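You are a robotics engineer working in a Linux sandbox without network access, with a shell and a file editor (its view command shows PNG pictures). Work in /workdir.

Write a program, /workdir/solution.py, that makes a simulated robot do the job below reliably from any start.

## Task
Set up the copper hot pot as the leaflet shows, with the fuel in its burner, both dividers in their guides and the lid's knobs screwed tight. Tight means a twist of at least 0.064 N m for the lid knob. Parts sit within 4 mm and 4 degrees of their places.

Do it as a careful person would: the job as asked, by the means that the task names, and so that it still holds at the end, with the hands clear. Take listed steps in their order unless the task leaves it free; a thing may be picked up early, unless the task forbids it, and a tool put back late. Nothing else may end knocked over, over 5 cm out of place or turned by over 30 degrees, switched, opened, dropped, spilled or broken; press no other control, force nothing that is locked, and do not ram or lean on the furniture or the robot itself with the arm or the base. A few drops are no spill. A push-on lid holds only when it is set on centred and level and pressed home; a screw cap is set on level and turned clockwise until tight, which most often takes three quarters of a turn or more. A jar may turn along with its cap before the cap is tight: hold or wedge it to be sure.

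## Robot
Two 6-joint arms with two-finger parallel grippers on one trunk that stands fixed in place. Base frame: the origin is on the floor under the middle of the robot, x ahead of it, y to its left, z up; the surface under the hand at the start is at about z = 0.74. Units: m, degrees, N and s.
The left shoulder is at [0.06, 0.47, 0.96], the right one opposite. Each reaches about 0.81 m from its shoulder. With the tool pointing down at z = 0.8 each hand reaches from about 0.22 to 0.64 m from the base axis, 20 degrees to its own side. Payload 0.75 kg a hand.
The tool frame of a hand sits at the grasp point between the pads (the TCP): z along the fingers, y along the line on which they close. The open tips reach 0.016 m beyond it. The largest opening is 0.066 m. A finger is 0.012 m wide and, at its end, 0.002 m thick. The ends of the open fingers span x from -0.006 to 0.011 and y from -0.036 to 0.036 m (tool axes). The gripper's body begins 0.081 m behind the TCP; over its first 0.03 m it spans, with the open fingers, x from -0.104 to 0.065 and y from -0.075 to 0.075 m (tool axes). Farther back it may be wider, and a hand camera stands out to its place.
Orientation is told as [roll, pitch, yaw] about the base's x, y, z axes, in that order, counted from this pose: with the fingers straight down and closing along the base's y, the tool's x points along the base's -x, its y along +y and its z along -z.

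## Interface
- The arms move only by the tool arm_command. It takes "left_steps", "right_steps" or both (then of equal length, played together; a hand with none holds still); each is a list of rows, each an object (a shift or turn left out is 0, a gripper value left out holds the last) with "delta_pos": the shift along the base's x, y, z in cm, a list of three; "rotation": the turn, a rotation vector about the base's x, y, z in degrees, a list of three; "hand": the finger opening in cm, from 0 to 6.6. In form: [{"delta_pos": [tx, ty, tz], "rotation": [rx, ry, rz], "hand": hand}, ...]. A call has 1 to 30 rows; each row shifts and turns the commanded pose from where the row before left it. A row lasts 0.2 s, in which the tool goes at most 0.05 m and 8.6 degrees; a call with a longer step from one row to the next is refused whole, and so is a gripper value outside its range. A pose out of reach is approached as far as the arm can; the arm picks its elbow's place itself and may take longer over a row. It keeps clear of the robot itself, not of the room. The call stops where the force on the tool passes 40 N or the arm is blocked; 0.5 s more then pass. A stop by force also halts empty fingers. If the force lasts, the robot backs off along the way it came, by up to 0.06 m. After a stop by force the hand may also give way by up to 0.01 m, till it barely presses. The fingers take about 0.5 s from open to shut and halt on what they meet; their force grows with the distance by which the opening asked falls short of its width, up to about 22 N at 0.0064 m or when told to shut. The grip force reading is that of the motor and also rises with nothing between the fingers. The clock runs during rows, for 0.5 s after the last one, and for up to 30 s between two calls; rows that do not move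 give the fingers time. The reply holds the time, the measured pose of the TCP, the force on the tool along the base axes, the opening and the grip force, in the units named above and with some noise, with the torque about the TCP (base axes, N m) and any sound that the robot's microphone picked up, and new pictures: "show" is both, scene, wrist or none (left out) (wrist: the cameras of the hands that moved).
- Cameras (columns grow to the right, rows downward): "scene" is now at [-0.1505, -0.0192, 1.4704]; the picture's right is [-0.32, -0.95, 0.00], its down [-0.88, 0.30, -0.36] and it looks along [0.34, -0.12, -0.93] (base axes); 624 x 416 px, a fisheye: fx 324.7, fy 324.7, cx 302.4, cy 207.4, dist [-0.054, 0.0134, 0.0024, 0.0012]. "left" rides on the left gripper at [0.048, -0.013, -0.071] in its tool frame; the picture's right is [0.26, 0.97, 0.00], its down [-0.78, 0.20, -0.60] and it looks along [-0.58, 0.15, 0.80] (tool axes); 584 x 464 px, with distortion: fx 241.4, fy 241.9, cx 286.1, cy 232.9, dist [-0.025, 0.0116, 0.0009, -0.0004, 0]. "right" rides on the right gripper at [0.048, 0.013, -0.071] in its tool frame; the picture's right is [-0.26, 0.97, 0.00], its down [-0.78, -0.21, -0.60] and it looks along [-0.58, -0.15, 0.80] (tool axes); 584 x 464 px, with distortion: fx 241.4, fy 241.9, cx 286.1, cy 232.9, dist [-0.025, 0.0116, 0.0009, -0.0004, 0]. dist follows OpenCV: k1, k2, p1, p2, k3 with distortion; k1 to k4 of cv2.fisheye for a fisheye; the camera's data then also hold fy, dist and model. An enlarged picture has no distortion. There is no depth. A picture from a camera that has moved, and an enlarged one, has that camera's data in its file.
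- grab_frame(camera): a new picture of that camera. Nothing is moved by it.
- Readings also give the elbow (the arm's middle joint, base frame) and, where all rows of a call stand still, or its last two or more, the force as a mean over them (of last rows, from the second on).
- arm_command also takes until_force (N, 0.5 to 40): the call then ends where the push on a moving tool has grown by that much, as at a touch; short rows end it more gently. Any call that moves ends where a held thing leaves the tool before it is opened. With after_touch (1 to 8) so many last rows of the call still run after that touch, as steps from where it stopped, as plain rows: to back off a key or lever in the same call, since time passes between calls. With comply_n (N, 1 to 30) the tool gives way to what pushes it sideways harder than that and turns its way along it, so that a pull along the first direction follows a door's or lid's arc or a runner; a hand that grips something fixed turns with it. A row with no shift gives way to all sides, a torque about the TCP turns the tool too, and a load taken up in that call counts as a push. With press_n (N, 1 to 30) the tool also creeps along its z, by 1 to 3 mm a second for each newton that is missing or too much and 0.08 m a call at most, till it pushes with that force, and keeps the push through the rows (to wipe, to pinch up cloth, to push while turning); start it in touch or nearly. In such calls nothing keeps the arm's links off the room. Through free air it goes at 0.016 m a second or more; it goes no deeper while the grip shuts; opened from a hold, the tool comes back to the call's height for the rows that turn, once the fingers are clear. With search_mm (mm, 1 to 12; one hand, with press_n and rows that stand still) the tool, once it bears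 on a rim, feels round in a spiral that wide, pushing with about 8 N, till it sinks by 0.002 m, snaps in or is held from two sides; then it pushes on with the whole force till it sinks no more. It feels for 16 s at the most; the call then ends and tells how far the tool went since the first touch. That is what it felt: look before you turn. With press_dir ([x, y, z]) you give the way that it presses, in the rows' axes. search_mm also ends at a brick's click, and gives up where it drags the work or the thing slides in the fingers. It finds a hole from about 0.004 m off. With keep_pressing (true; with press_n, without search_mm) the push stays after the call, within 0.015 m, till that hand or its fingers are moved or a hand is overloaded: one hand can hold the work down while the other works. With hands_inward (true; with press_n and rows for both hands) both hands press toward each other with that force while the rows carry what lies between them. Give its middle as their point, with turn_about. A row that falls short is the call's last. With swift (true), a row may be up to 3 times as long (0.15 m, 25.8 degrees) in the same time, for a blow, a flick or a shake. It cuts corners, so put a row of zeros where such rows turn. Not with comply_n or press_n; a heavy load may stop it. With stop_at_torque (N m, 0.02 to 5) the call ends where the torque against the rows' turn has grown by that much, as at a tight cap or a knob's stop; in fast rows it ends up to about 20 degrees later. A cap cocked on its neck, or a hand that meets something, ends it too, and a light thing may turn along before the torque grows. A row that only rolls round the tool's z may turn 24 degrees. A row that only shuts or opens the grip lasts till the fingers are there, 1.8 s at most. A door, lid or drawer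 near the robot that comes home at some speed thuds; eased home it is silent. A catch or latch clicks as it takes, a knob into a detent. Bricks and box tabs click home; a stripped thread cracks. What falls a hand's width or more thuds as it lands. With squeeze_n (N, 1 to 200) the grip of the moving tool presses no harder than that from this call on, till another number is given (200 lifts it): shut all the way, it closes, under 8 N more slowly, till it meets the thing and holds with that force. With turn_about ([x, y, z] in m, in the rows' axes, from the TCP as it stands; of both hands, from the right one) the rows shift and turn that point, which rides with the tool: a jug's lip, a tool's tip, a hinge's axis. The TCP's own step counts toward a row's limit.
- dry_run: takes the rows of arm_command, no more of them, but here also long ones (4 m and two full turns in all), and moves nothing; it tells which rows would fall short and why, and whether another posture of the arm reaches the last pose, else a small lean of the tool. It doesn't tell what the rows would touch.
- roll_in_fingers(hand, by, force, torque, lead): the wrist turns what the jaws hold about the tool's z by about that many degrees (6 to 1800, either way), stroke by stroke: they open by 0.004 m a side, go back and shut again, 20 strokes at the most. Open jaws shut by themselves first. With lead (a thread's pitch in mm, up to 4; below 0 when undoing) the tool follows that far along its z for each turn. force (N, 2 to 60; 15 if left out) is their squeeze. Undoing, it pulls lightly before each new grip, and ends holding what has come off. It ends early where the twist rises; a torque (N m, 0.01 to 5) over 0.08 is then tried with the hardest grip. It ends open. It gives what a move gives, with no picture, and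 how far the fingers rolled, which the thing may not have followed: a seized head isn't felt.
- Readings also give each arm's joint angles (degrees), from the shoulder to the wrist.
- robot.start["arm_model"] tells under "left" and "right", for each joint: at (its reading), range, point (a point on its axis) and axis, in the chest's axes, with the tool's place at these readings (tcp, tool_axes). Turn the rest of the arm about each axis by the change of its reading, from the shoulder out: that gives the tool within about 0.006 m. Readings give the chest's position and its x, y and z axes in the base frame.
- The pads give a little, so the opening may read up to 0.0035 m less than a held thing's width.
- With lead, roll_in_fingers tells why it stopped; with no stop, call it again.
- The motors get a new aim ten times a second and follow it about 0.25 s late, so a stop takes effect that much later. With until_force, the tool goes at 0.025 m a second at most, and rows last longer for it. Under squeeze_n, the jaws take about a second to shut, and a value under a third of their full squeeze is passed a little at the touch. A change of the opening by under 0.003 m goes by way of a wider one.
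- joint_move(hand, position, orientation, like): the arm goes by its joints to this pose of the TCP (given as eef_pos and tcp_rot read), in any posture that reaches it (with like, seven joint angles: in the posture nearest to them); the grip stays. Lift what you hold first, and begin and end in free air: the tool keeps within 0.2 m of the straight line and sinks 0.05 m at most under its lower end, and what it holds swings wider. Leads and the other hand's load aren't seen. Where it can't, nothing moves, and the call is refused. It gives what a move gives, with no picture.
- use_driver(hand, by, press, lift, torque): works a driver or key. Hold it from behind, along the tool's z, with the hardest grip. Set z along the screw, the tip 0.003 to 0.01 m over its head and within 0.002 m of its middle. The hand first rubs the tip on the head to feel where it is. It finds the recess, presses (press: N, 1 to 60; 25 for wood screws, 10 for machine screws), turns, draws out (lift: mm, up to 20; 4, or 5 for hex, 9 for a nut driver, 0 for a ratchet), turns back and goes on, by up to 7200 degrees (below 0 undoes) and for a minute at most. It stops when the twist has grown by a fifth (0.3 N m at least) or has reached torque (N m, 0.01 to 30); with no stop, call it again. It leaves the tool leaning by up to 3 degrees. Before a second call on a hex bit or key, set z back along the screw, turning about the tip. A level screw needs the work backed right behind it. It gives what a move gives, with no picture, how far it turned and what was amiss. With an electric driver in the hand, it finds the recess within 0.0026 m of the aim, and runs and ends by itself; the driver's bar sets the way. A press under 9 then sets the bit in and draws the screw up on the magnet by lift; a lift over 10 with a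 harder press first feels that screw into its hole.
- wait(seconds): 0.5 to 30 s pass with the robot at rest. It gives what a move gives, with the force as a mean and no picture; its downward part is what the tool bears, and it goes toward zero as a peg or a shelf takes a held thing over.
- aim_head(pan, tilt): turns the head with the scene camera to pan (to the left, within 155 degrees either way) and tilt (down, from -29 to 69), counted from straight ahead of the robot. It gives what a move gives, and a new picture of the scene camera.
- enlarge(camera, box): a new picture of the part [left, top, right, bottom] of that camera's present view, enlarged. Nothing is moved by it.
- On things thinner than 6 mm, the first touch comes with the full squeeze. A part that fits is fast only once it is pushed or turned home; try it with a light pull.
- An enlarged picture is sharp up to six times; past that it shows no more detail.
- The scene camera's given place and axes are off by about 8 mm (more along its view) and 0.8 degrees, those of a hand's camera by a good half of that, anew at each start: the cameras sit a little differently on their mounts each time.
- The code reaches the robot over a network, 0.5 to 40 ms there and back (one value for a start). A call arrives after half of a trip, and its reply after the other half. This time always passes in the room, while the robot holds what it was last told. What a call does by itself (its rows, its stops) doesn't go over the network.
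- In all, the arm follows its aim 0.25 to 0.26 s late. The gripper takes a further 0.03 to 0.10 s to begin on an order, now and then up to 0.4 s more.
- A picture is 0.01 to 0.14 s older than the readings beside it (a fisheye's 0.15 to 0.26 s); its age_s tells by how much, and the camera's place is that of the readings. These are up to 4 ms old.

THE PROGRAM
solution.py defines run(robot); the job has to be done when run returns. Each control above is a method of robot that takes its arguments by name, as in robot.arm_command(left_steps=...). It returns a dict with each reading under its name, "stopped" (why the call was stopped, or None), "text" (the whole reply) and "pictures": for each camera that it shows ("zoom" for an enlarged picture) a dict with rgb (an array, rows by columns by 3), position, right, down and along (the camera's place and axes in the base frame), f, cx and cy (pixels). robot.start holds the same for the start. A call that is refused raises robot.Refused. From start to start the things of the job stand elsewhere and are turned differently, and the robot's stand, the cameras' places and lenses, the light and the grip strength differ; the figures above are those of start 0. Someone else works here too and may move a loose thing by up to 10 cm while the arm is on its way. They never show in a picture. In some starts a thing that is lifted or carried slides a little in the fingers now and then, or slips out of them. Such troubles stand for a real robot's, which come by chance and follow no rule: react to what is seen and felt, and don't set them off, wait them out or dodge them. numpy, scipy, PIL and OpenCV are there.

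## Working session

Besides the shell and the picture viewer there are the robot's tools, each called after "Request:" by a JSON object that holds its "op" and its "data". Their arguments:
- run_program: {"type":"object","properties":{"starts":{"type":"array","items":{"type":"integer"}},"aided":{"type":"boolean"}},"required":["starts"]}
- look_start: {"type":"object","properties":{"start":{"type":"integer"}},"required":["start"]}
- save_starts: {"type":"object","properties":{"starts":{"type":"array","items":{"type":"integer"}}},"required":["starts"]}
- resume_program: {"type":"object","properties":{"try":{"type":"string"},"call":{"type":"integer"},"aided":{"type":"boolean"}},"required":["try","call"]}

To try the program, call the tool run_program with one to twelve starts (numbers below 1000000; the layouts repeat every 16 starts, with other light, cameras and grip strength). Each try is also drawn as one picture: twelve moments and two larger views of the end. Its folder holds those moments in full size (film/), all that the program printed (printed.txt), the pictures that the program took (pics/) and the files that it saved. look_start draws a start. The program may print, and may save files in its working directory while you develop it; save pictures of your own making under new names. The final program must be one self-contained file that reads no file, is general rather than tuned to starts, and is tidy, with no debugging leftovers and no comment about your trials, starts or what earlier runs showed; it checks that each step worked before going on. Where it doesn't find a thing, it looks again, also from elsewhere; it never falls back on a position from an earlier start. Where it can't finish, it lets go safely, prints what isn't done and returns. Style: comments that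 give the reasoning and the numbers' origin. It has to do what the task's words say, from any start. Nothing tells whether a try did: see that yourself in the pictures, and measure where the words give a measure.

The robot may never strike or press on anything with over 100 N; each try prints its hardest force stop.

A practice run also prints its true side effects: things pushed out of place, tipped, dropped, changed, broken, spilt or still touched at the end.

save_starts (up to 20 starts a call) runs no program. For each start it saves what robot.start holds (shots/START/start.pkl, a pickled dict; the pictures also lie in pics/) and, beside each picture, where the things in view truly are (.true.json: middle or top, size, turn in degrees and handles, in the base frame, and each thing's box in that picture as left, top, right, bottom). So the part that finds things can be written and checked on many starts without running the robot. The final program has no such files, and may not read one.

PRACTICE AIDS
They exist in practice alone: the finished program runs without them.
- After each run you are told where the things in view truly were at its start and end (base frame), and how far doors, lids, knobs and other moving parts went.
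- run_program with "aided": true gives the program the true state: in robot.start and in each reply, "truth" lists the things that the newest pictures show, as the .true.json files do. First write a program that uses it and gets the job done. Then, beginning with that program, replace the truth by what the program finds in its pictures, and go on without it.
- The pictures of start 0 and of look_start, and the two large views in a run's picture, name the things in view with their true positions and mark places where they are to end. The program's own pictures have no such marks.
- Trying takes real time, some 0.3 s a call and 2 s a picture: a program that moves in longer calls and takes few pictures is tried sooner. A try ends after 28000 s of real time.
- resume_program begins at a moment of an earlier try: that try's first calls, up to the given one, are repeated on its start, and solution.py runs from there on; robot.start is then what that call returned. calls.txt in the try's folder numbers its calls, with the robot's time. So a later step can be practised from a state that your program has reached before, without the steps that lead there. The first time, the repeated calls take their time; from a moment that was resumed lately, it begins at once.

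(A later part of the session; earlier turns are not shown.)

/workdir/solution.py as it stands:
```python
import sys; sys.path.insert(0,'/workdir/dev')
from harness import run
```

```bash
cd /workdir; wc -l src/*.py; cat build.py; ls; ls dev
```

```text
     8 src/00_head.py
    91 src/10_geometry.py
   162 src/20_solids.py
   135 src/25_parts.py
   265 src/30_vision.py
   177 src/35_finding.py
   332 src/40_arm.py
   408 src/50_table.py
   144 src/60_planning.py
   282 src/70_handling.py
   357 src/80_job.py
  2361 total
import glob
open('/workdir/solution.py','w').write(''.join(open(f).read() for f in sorted(glob.glob('/workdir/src/*.py'))))
build.py
dev
look_0050.jpg
look_0053.jpg
look_0056.jpg
look_0057.jpg
look_0058.jpg
look_0062.jpg
look_0063.jpg
look_0065.jpg
look_0066.jpg
look_0067.jpg
look_0069.jpg
look_0078.jpg
look_0082.jpg
look_0083.jpg
look_0086.jpg
look_0087.jpg
look_0088.jpg
look_0089.jpg
look_0090.jpg
look_0095.jpg
look_0096.jpg
look_0100.jpg
look_0106.jpg
look_0107.jpg
look_0108.jpg
look_0109.jpg
look_0110.jpg
look_0115.jpg
look_0116.jpg
look_0119.jpg
look_0120.jpg
look_0122.jpg
look_0123.jpg
look_0128.jpg
look_0130.jpg
look_0133.jpg
look_0135.jpg
look_0136.jpg
look_0139.jpg
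look_0144.jpg
look_0146.jpg
look_0150.jpg
look_0151.jpg
look_0154.jpg
look_0164.jpg
look_0165.jpg
look_0169.jpg
look_0172.jpg
look_0173.jpg
look_0175.jpg
look_0181.jpg
look_0188.jpg
look_0191.jpg
look_0193.jpg
look_0203.jpg
look_0205.jpg
look_0207.jpg
look_0218.jpg
look_0219.jpg
look_0220.jpg
look_0221.jpg
look_0237.jpg
look_0239.jpg
look_0252.jpg
look_0253.jpg
look_0256.jpg
look_0257.jpg
look_0266.jpg
look_0271.jpg
look_0275.jpg
look_0285.jpg
look_0286.jpg
look_0289.jpg
look_0291.jpg
look_0292.jpg
look_0297.jpg
look_0307.jpg
look_0318.jpg
look_0322.jpg
look_0325.jpg
look_0327.jpg
look_0329.jpg
look_0343.jpg
look_0360.jpg
look_0363.jpg
look_0372.jpg
look_0376.jpg
look_0386.jpg
look_0388.jpg
look_0392.jpg
look_0393.jpg
look_0397.jpg
look_0403.jpg
look_0404.jpg
look_0426.jpg
look_0435.jpg
look_0439.jpg
look_0443.jpg
look_0447.jpg
look_0456.jpg
look_0474.jpg
look_0479.jpg
look_0501.jpg
look_0509.jpg
look_0519.jpg
look_0531.jpg
look_0533.jpg
look_0546.jpg
look_0563.jpg
look_0573.jpg
look_0582.jpg
look_0605.jpg
look_0621.jpg
look_0661.jpg
look_0671.jpg
look_0678.jpg
look_0693.jpg
look_0702.jpg
look_0708.jpg
look_0713.jpg
look_0732.jpg
look_0737.jpg
look_0748.jpg
look_0772.jpg
look_0779.jpg
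look_0787.jpg
look_0796.jpg
look_0811.jpg
look_0814.jpg
look_0835.jpg
look_0843.jpg
look_0866.jpg
look_0900.jpg
look_0907.jpg
look_1001.jpg
look_1036.jpg
look_1072.jpg
look_1175.jpg
look_1198.jpg
look_1217.jpg
look_1249.jpg
look_1280.jpg
mont.py
pics
pre_0052.pkl
pre_0055.pkl
pre_0058.pkl
pre_0059.pkl
pre_0060.pkl
pre_0064.pkl
pre_0065.pkl
pre_0067.pkl
pre_0068.pkl
pre_0069.pkl
pre_0071.pkl
pre_0080.pkl
pre_0084.pkl
pre_0085.pkl
pre_0088.pkl
pre_0089.pkl
pre_0090.pkl
pre_0091.pkl
pre_0092.pkl
pre_0097.pkl
pre_0098.pkl
pre_0102.pkl
pre_0108.pkl
pre_0109.pkl
pre_0110.pkl
pre_0111.pkl
pre_0112.pkl
pre_0117.pkl
pre_0118.pkl
pre_0121.pkl
pre_0122.pkl
pre_0124.pkl
pre_0125.pkl
pre_0130.pkl
pre_0132.pkl
pre_0135.pkl
pre_0137.pkl
pre_0138.pkl
pre_0141.pkl
pre_0146.pkl
pre_0148.pkl
pre_0152.pkl
pre_0153.pkl
pre_0156.pkl
pre_0166.pkl
pre_0167.pkl
pre_0171.pkl
pre_0174.pkl
pre_0175.pkl
pre_0177.pkl
pre_0183.pkl
pre_0190.pkl
pre_0193.pkl
pre_0195.pkl
pre_0205.pkl
pre_0207.pkl
pre_0209.pkl
pre_0220.pkl
pre_0221.pkl
pre_0222.pkl
pre_0223.pkl
pre_0239.pkl
pre_0241.pkl
pre_0254.pkl
pre_0255.pkl
pre_0258.pkl
pre_0259.pkl
pre_0268.pkl
pre_0273.pkl
pre_0277.pkl
pre_0287.pkl
pre_0288.pkl
pre_0291.pkl
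pre_0293.pkl
pre_0294.pkl
pre_0299.pkl
pre_0309.pkl
pre_0320.pkl
pre_0324.pkl
pre_0327.pkl
pre_0329.pkl
pre_0331.pkl
pre_0345.pkl
pre_0362.pkl
pre_0365.pkl
pre_0374.pkl
pre_0378.pkl
pre_0388.pkl
pre_0390.pkl
pre_0394.pkl
pre_0395.pkl
pre_0399.pkl
pre_0405.pkl
pre_0406.pkl
pre_0428.pkl
pre_0437.pkl
pre_0441.pkl
pre_0445.pkl
pre_0449.pkl
pre_0458.pkl
pre_0476.pkl
pre_0481.pkl
pre_0503.pkl
pre_0511.pkl
pre_0521.pkl
pre_0533.pkl
pre_0535.pkl
pre_0548.pkl
pre_0565.pkl
pre_0575.pkl
pre_0584.pkl
pre_0607.pkl
pre_0623.pkl
pre_0663.pkl
pre_0673.pkl
pre_0680.pkl
pre_0695.pkl
pre_0704.pkl
pre_0710.pkl
pre_0715.pkl
pre_0734.pkl
pre_0739.pkl
pre_0750.pkl
pre_0774.pkl
pre_0781.pkl
pre_0789.pkl
pre_0798.pkl
pre_0813.pkl
pre_0816.pkl
pre_0837.pkl
pre_0845.pkl
pre_0868.pkl
pre_0902.pkl
pre_0909.pkl
pre_1003.pkl
pre_1038.pkl
pre_1074.pkl
pre_1177.pkl
pre_1200.pkl
pre_1219.pkl
pre_1251.pkl
pre_1282.pkl
runs
shots
solution.py
src
start0
top.py
trace.pkl
truthtab.py
__pycache__
an1.py
an2.py
ba.py
ba2.py
ba_cams.pkl
backproj.py
cams015.pkl
colstat.py
crops.py
ed.py
exp011.py
fing.py
fit_fittings.py
fit_fittings2.py
guess.py
harness.py
hough.pkl
hough.py
hough2.py
kinfit.py
layouts.py
lib.py
plot.py
poses007.pkl
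relook.py
ringstat.py
rp.py
shape_params.pkl
shapes.py
show.py
solution_dev.py
sv.py
t_check.py
t_div.py
t_find.py
t_flow.py
t_mount.py
t_plan.py
t_survey.py
t_survey2.py
tr.py
x0.py
```

```bash
cd /workdir; rm -f look_*.jpg pre_*.pkl trace.pkl; df -h . | tail -1; cat src/00_head.py src/10_geometry.py src/20_solids.py src/25_parts.py
```

```text
/dev/vda        252G  9.9G   72G  13% /
"""Sets up the copper hot pot as its leaflet shows.

The head's camera makes a map of the table by fitting the parts' outlines to its pictures. The arms
are soft and their readings are off by millimetres and degrees, so before each grasp and each
insertion the hand's camera measures where the hand and its load truly are on that map. The base is
pulled to where both arms reach, and the parts go on it in the leaflet's order. Each is looked at once
it has been let go; whatever has slipped, fallen or been moved is searched for and taken up again.
"""
import contextlib
import functools
import itertools

import cv2
import numpy as np
from scipy import ndimage
from scipy.spatial import ConvexHull
from scipy.spatial.transform import Rotation

MM = 1e-3
DEG = np.pi / 180
UP = np.array([0.0, 0.0, 1.0])


# ---------------------------------------------------------------- poses

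def rot(vector):
    return cv2.Rodrigues(np.asarray(vector, float))[0]


def rot_y(angle):
    c, s = np.cos(angle), np.sin(angle)
    return np.array([[c, 0, s], [0, 1, 0], [-s, 0, c]])


def rot_z(angle):
    c, s = np.cos(angle), np.sin(angle)
    return np.array([[c, -s, 0], [s, c, 0], [0, 0, 1]])


def pose(position, axes=None):
    T = np.eye(4)
    T[:3, 3] = position
    if axes is not None:
        T[:3, :3] = axes
    return T


def inverse(T):
    return pose(-T[:3, 3] @ T[:3, :3], T[:3, :3].T)


def apply(T, points):
    return np.asarray(points) @ T[:3, :3].T + T[:3, 3]


def shifted(T, shift):
    return pose(T[:3, 3] + shift, T[:3, :3])


def nudged(T, twist):
    """T shifted by twist[:3] and turned about its own origin by twist[3:], in outer axes."""
    return pose(T[:3, 3] + twist[:3], rot(twist[3:]) @ T[:3, :3])


def twist_between(A, B):
    """The twist that nudges A onto B."""
    turn = Rotation.from_matrix(B[:3, :3] @ A[:3, :3].T).as_rotvec()
    return np.concatenate([B[:3, 3] - A[:3, 3], turn])


def yaw_of(T):
    return np.arctan2(T[1, 0] - T[0, 1], T[0, 0] + T[1, 1])


def tilt_of(T):
    return np.arccos(np.clip(T[2, 2], -1, 1))


def wrapped(angle, period=2 * np.pi):
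    return (angle + period / 2) % period - period / 2


def length(vectors):
    return np.sqrt(np.einsum("...i,...i", vectors, vectors))


def unit(vectors):
    return vectors / (length(vectors)[..., None] + 1e-12)


def aligned(T, axis, wanted, pivot=(0, 0, 0)):
    """T turned the shortest way, about its point `pivot`, so that its `axis` points along `wanted`."""
    now = T[:3, :3] @ axis
    cross = np.cross(now, wanted)
    axes = rot(unit(cross) * np.arctan2(length(cross), now @ wanted)) @ T[:3, :3]
    return pose(apply(T, pivot) - axes @ pivot, axes)


TURNS = [pose(0, rot_z(a * DEG)) for a in range(0, 360, 15)]


# ---------------------------------------------------------------- solids
# Each solid tells its edges as seen from an eye, which sight lines it cuts, and points all
# over its skin. Sizes are given in mm and kept in m.

GRAZE = 0.4 * MM    # a sight line that leaves a solid within this distance only starts on it


def line_points(a, b, spacing):
    count = int(min(max(length(b - a) / spacing, 2), 40))
    share = (np.arange(count)[:, None] + 0.5) / count
    return a + share * (b - a), np.tile(unit(b - a), (count, 1))


class Lathe:
    """A solid of revolution about an upright axis through (0, y).

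    profile: the corners (r, z) anticlockwise round its section. A corner marked "o" shows as a
    circle, one marked "^" only where both of its sides face the eye; at one marked "|" begins
    a side whose outline shows.
    """

    def __init__(self, *profile, y=0.0):
        self.profile = np.array([corner[:2] for corner in profile], float) * MM
        self.rings, self.creases, self.walls = (
            [i for i, corner in enumerate(profile) if mark in "".join(corner[2:])] for mark in "o^|")
        self.axis = np.array([0, y * MM, 0])

    def circle(self, r, z, count, first=0.0):
        a = first + np.arange(count) * 2 * np.pi / count
        c, s = np.cos(a), np.sin(a)
        return np.stack([r * c, r * s, z + 0 * a], 1) + self.axis, np.stack([-s, c, 0 * a], 1)

    def edges(self, eye, spacing):
        eye = eye - self.axis
        bearing, reach = np.arctan2(eye[1], eye[0]), np.hypot(eye[0], eye[1])
        for i in self.rings + self.creases:
            r, z = self.profile[i]
            points, tangents = self.circle(r, z, int(min(max(2 * np.pi * r / spacing, 12), 200)), bearing)
            if i in self.creases:
                dr, dz = np.diff(self.profile[i - 1:i + 2], axis=0).T
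                outward = np.cross(tangents, UP) @ eye - r
                facing = (outward[:, None] * dz > (eye[2] - z) * dr).all(1)
                points, tangents = points[facing], tangents[facing]
            yield points, tangents
        for i in self.walls:
            (r0, z0), (r1, z1) = self.profile[i], self.profile[i + 1]
            cosine = (r0 + (r1 - r0) * (eye[2] - z0) / (z1 - z0)) / (reach + 1e-9)
            for side in (-1, 1) if abs(cosine) < 0.95 else ():
                out = rot_z(bearing + side * np.arccos(cosine))[:, 0]
                yield line_points(self.axis + r0 * out + z0 * UP, self.axis + r1 * out + z1 * UP, spacing)

    def hides(self, points, eye):
        span = length(eye - points)[:, None]
        way, points = (eye - points) / span, points - self.axis
        r0, z0 = self.profile.T
        r1, z1 = np.roll(self.profile, -1, 0).T
        z1 = np.where(np.abs(z1 - z0) < 1e-6, z0 + 1e-6, z1)    # a flat side as a very blunt cone
        slope = (r1 - r0) / (z1 - z0)
        radius, growth = r0 + slope * (points[:, 2:] - z0), slope * way[:, 2:]
        a = (way[:, :2] ** 2).sum(1)[:, None] - growth ** 2
        b = (way[:, :2] * points[:, :2]).sum(1)[:, None] - radius * growth
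        c = (points[:, :2] ** 2).sum(1)[:, None] - radius ** 2
        hidden = np.zeros(len(points), bool)
        with np.errstate(invalid="ignore", divide="ignore"):
            root = np.sqrt(b * b - a * c)
            for t in ((-b - root) / a, (-b + root) / a):
                share = (points[:, 2:] + t * way[:, 2:] - z0) / (z1 - z0)
                hidden |= ((t > GRAZE) & (t < span) & (share >= 0) & (share <= 1)).any(1)
        return hidden

    def skin(self, spacing):
        corners = np.vstack([self.profile, self.profile[:1]])
        section = np.vstack([np.linspace(a, b, int(length(b - a) / spacing) + 1, endpoint=False)
                             for a, b in zip(corners, corners[1:])])
        return np.vstack([self.circle(r, z, int(2 * np.pi * r / spacing) + 1)[0] for r, z in section])


class Prism:
    """A convex solid between two polygons with as many corners each. `shows` names the edges
    to look for in pictures: those of the "first" or "second" polygon, or of the "sides"."""

    def __init__(self, first, second, shows=""):
        self.first, self.second = a, b = np.array(first) * MM, np.array(second) * MM
        lines = {"first": zip(a, np.roll(a, 1, 0)), "second": zip(b, np.roll(b, 1, 0)), "sides": zip(a, b)}
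        self.lines = [line for name in shows.split() for line in lines[name]]
        planes = np.unique(ConvexHull(np.vstack([a, b])).equations.round(9), axis=0)
        self.normals, self.levels = planes[:, :3], -planes[:, 3]

    def edges(self, eye, spacing):
        for a, b in self.lines:
            if length(b - a) > spacing:
                yield line_points(a, b, spacing)

    def hides(self, points, eye):
        span = length(eye - points)
        rate = (eye - points) @ self.normals.T / span[:, None] + 1e-12
        crossing = (self.levels - points @ self.normals.T) / rate
        enter = np.where(rate < 0, crossing, 0).max(1).clip(0)
        leave = np.minimum(np.where(rate > 0, crossing, 9).min(1), span)
        return leave - enter > GRAZE

    def skin(self, spacing):
        ends = [np.tile(self.first.mean(0), (len(self.first), 1)), self.first,
                self.second, np.tile(self.second.mean(0), (len(self.first), 1))]
        layers = np.vstack([np.linspace(a, b, int(length(b - a).max() / spacing) + 1, endpoint=False)
                            for a, b in zip(ends, ends[1:])])
        return np.vstack([np.linspace(a, b, int(length(b - a) / spacing) + 1, endpoint=False)
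                          for layer in layers for a, b in zip(layer, np.roll(layer, 1, 0))])


def block(z0, z1, lower, upper=None, shows=""):
    """A prism with a rectangle (x0, x1, y0, y1) at each of two heights."""
    return Prism(*([(x0, y0, z), (x1, y0, z), (x1, y1, z), (x0, y1, z)]
                   for z, (x0, x1, y0, y1) in ((z0, lower), (z1, upper or lower))), shows)


class Rod:
    """A thin round bar; with no radius, a plain line."""

    def __init__(self, a, b, radius=0.0):
        self.a, self.b, self.radius = np.array(a) * MM, np.array(b) * MM, radius * MM

    def edges(self, eye, spacing):
        aside = self.radius * unit(np.cross(self.b - self.a, eye - self.a)) if self.radius else 0
        for side in (-1, 1) if self.radius else (0,):
            yield line_points(self.a + side * aside, self.b + side * aside, spacing)

    def hides(self, points, eye):
        return np.zeros(len(points), bool)

    def skin(self, spacing):
        return np.linspace(self.a, self.b, int(length(self.b - self.a) / spacing) + 2)


class Body:
    """Something with a pose, made of solids."""

    def __init__(self, T, solids=(), middle=(0, 0, 0), span=0.0):
        self.T, self.solids = T, solids
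        self.middle, self.span = np.array(middle, float), span    # a ball that holds it all

    @property
    def at(self):
        return self.T[:3, 3]

    @property
    def centre(self):
        return apply(self.T, self.middle)

    def hides(self, points, eye):
        hidden = np.zeros(len(points), bool)
        ahead = self.centre - eye
        far = length(points - eye)
        along = np.minimum((points - eye) @ ahead / far, far)
        near = length((points - eye) * (along / far)[:, None] - ahead) < self.span
        if near.any():
            back = inverse(self.T)
            points, eye = apply(back, points[near]), apply(back, eye)
            hidden[near] = np.any([solid.hides(points, eye) for solid in self.solids], 0)
        return hidden


# ---------------------------------------------------------------- the things of the job
# Shapes in mm, measured from close-up pictures; z counts from each part's foot.

TABLE = 0.74            # the map is laid so that the table top has this height
TRAY_FLOOR = 5 * MM
WIDE_OPEN = 66 * MM
TIGHT = 0.064           # N m, as the task asks


class Kind:
    """A sort of part.

    grip: where the fingertips go, closing along the part's y; width: the opening that holds it;
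    seat: its foot's place on the part `on`; depth: how far it slides in to get there;
    play: how far off it may be and still slide in, by the chamfers;
    drop: how far over its seat it is let go, where the fingers cannot follow it;
    lean: how far the fingers may lean from its axis, in degrees;
    is_round: turning it about its axis changes nothing; weight: in N, where the arm feels it.
    """

    def __init__(self, name, colour, solids, grip=(0, 0, 0), width=0, on=None, seat=(0, 0, 0), depth=0,
                 play=4, drop=0, lean=60, is_round=True, weight=0.0):
        self.name, self.colour, self.solids, self.on = name, colour, solids, on
        self.grip, self.width = np.array(grip) * MM, width * MM
        self.seat, self.depth, self.play, self.drop = np.array(seat) * MM, depth * MM, play * MM, drop * MM
        self.lean, self.is_round, self.weight = lean, is_round, weight
        self.opening = min(self.width + 13 * MM, WIDE_OPEN)
        self.skin = np.vstack([solid.skin(9 * MM) for solid in solids])
        self.height, self.radius = self.skin[:, 2].max(), length(self.skin[:, :2]).max()
        self.middle = self.height / 2 * UP
        self.span = length(self.skin - self.middle).max() + 3 * MM

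    def fine_skin(self):
        return np.vstack([solid.skin(2 * MM) for solid in self.solids])


def pot_fittings():
    """Both handles, and the ribs that guide the dividers."""
    for s in (-1, 1):
        yield Rod((97.4 * s, -10, 44), (97.4 * s, 10, 44), 2.35)
        yield block(11, 48.5, (26 * s, 32.5 * s, -5, 5))
        yield block(11, 48.5, (70.5 * s, 77 * s, -5, 5))
        for t in (-1, 1):
            yield Rod((81 * s, 17 * t, 44), (91 * s, 17 * t, 44), 2.35)
            yield Rod((26.5 * s, 4 * t, 49.9), (32 * s, 4 * t, 49.9), 1.0)
            yield Rod((71 * s, 4 * t, 49.9), (76.5 * s, 4 * t, 49.9), 1.0)


BASE = Kind("base", "brass", [Lathe(
    (0, 0), (80, 0), (80, 6, "o"), (60.5, 6, "o"), (60.5, 14, "^"), (59, 14), (56, 11), (56, 6, "o"),
    (31.5, 6, "o"), (31.5, 14, "^"), (30, 14), (27, 11), (27, 6, "o"), (0, 6))],
    grip=(0, 58.2, 7), width=3.5, weight=9.0)
CUP = Kind("burner cup", "steel", [Lathe(
    (0, 0), (24.5, 0), (26, 1.5, "o|"), (26, 28, "o"), (23.3, 28, "o"), (22.5, 27), (22.5, 5, "o"), (0, 5))],
    grip=(0, 0, 16), width=51, on=BASE, seat=(0, 0, 6), depth=8)
FUEL = Kind("fuel tablet", "pink", [Lathe(
    (0, 0), (18.5, 0), (20, 1.5, "o|"), (20, 18.5, "o"), (18.5, 20, "o"), (0, 20))],
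    grip=(0, 0, 13), width=38.5, on=CUP, seat=(0, 0, 4), depth=24, play=3, drop=14)
RING = Kind("flame ring", "steel", [Lathe(
    (28.5, 0), (30, 0, "o|"), (30, 10, "o"), (16.5, 10, "o|"), (16.5, 22, "^"), (13, 22, "o"), (13, 7, "o"),
    (27, 7, "o"), (27, 1.5))],
    grip=(0, 0, 13.5), width=32, on=CUP, seat=(0, 0, 21), depth=7, play=2.5)
STAND = Kind("pot stand", "brass", [Lathe((52, 0, "o"), (55, 0, "o|"), (55, 66, "o"), (52.2, 66, "o"))],
             grip=(0, 53.5, 47), width=2.6, on=BASE, seat=(0, 0, 6), depth=8, lean=10, weight=1.0)
POT = Kind("pot", "copper", [Lathe(
    (46, 0), (48, 0), (51, 3), (51, 7), (69, 7, "o"), (75, 12, "o"), (80.1, 20.1, "o|"), (80.1, 55.5),
    (81.4, 57.2, "o"), (80.3, 58.6, "o"), (77.1, 58.3, "o"), (77.1, 19.5), (70.8, 11, "o"), (26, 11, "o|"),
    (26, 68.3, "|"), (21, 103), (24.6, 104), (24.6, 106.5, "o"), (21, 106.5, "|"), (21, 116.5),
    (19.7, 118.5, "o"), (17.9, 118.5, "o"), (23, 68), (23, 7), (46, 7)), *pot_fittings()],
    grip=(0, 0, 95), width=48.5, on=STAND, seat=(0, 0, 59), depth=7, lean=20, is_round=False, weight=5.0)
DIVIDER = Kind("divider", "steel", [Prism(*(
    [(-16.5, y, 0), (16.5, y, 0), (24.4, y, 9), (24.4, y, 39.6), (-24.4, y, 39.6), (-24.4, y, 9)]
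    for y in (-1.75, 1.75)), shows="first second")],
    grip=(0, 0, 27), width=3, on=POT, seat=(51.5, 0, 11), depth=37, play=1.6, is_round=False)
LID = Kind("lid", "copper", [Lathe(
    (71, 0), (74, 0, "o"), (76, 2), (76, 6), (82, 6), (82, 8.3, "o"), (73, 16.1, "o"), (30, 16.1, "o|"),
    (30, 30, "o"), (27, 30, "o"), (27, 14.8, "o"), (29, 13), (71, 13))]
    + [Lathe((0, 16), (2.5, 16.5, "|"), (2.5, 24, "o"), (1.8, 26), (0, 27), y=y) for y in (-56.7, 56.7)],
    grip=(0, 0, 19.5), width=59.5, on=POT, seat=(0, 0, 52), depth=6, play=2.5, is_round=False, weight=2.3)
KNOB = Kind("lid knob", "black", [Lathe(
    (3, 0, "o"), (8.9, 0, "o|"), (8.9, 11), (12.2, 14.2, "o|"), (12.2, 24, "o"), (10, 26.6), (0, 26.6),
    (0, 12), (3, 12))],
    grip=(0, 0, 15), width=23.5, on=LID, seat=(0, 56.7, 16), depth=11, play=2)
PIPE = Kind("chimney pipe", "copper", [Lathe(
    (23.5, 0), (25, 0, "o|"), (25, 50, "o"), (22.6, 50, "o"), (22, 49), (22, 1.5))],
    grip=(0, 0, 32), width=49, on=POT, seat=(0, 0, 106.5), depth=12)
CAP = Kind("chimney cap", "brass", [Lathe(
    (0, 0), (19, 0, "o"), (21, 2, "|"), (21, 7), (26, 7), (26, 9.5, "o"), (7, 13.5, "o|"), (7, 26, "o"),
    (5, 28), (0, 28))],
    grip=(0, 0, 16.5), width=12.5, on=PIPE, seat=(0, 0, 43), depth=7)
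LEAFLET_ORDER = (BASE, CUP, FUEL, RING, STAND, POT, DIVIDER, DIVIDER, LID, KNOB, KNOB, PIPE, CAP)


def tray_rim():
    for s in (-1, 1):
        yield block(0, 11, (163 * s, 167 * s, -154, 154))
        yield block(0, 11, (-167, 167, 150 * s, 154 * s))
        yield Rod((167.7 * s, -145, 11.5), (167.7 * s, 145, 11.5))
        yield Rod((-158, 154.7 * s, 11.5), (158, 154.7 * s, 11.5))


TRAY_HALF = np.array([168, 155]) * MM
TRAY = Kind("tray", "green", [block(0, 4.5, (-166, 166, -153, 153)), *tray_rim()], is_round=False)
RACK = Kind("divider rack", "wood", [block(0, 12, (-45, 45, -35, 35), shows="second")], is_round=False)
RACK_SLOTS = [pose([x * MM, 0, 0], rot_z(90 * DEG)) for x in (-28, 28)]
LEAFLET = Kind("leaflet", "paper", [
    block(0, 265, (0, 193, -209, 209), (187, 193, -209, 209)), Rod((-1, -210, 3), (-1, 210, 3)),
    Rod((-1, -210, 3), (92, -210, 134)), Rod((-1, 210, 3), (92, 210, 134))], is_round=False)


class Part(Body):
    def __init__(self, kind, T):
        super().__init__(T, kind.solids, kind.middle, kind.span)
        self.kind = kind
        self.anchor = T         # where it was last measured with care; later fits start from this
        self.seated = False     # it is in its place in the hot pot
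        self.threaded = False   # a knob has been turned on its stud
        self.tight = False      # and is screwed down
        self.doubtful = False   # it needs a close look
        self.lost = False       # it needs a search
        self.steps = self.failures = 0

    @property
    def done(self):
        return self.seated and (self.tight or self.kind is not KNOB)

    def put(self, T):
        self.T = self.anchor = T


PLATE = Part(Kind("front of the plate that the arms stand on", "black", [block(0, 30, (-88, 0, -620, 620))]),
             pose([0.178, 0, 0.805]))
```

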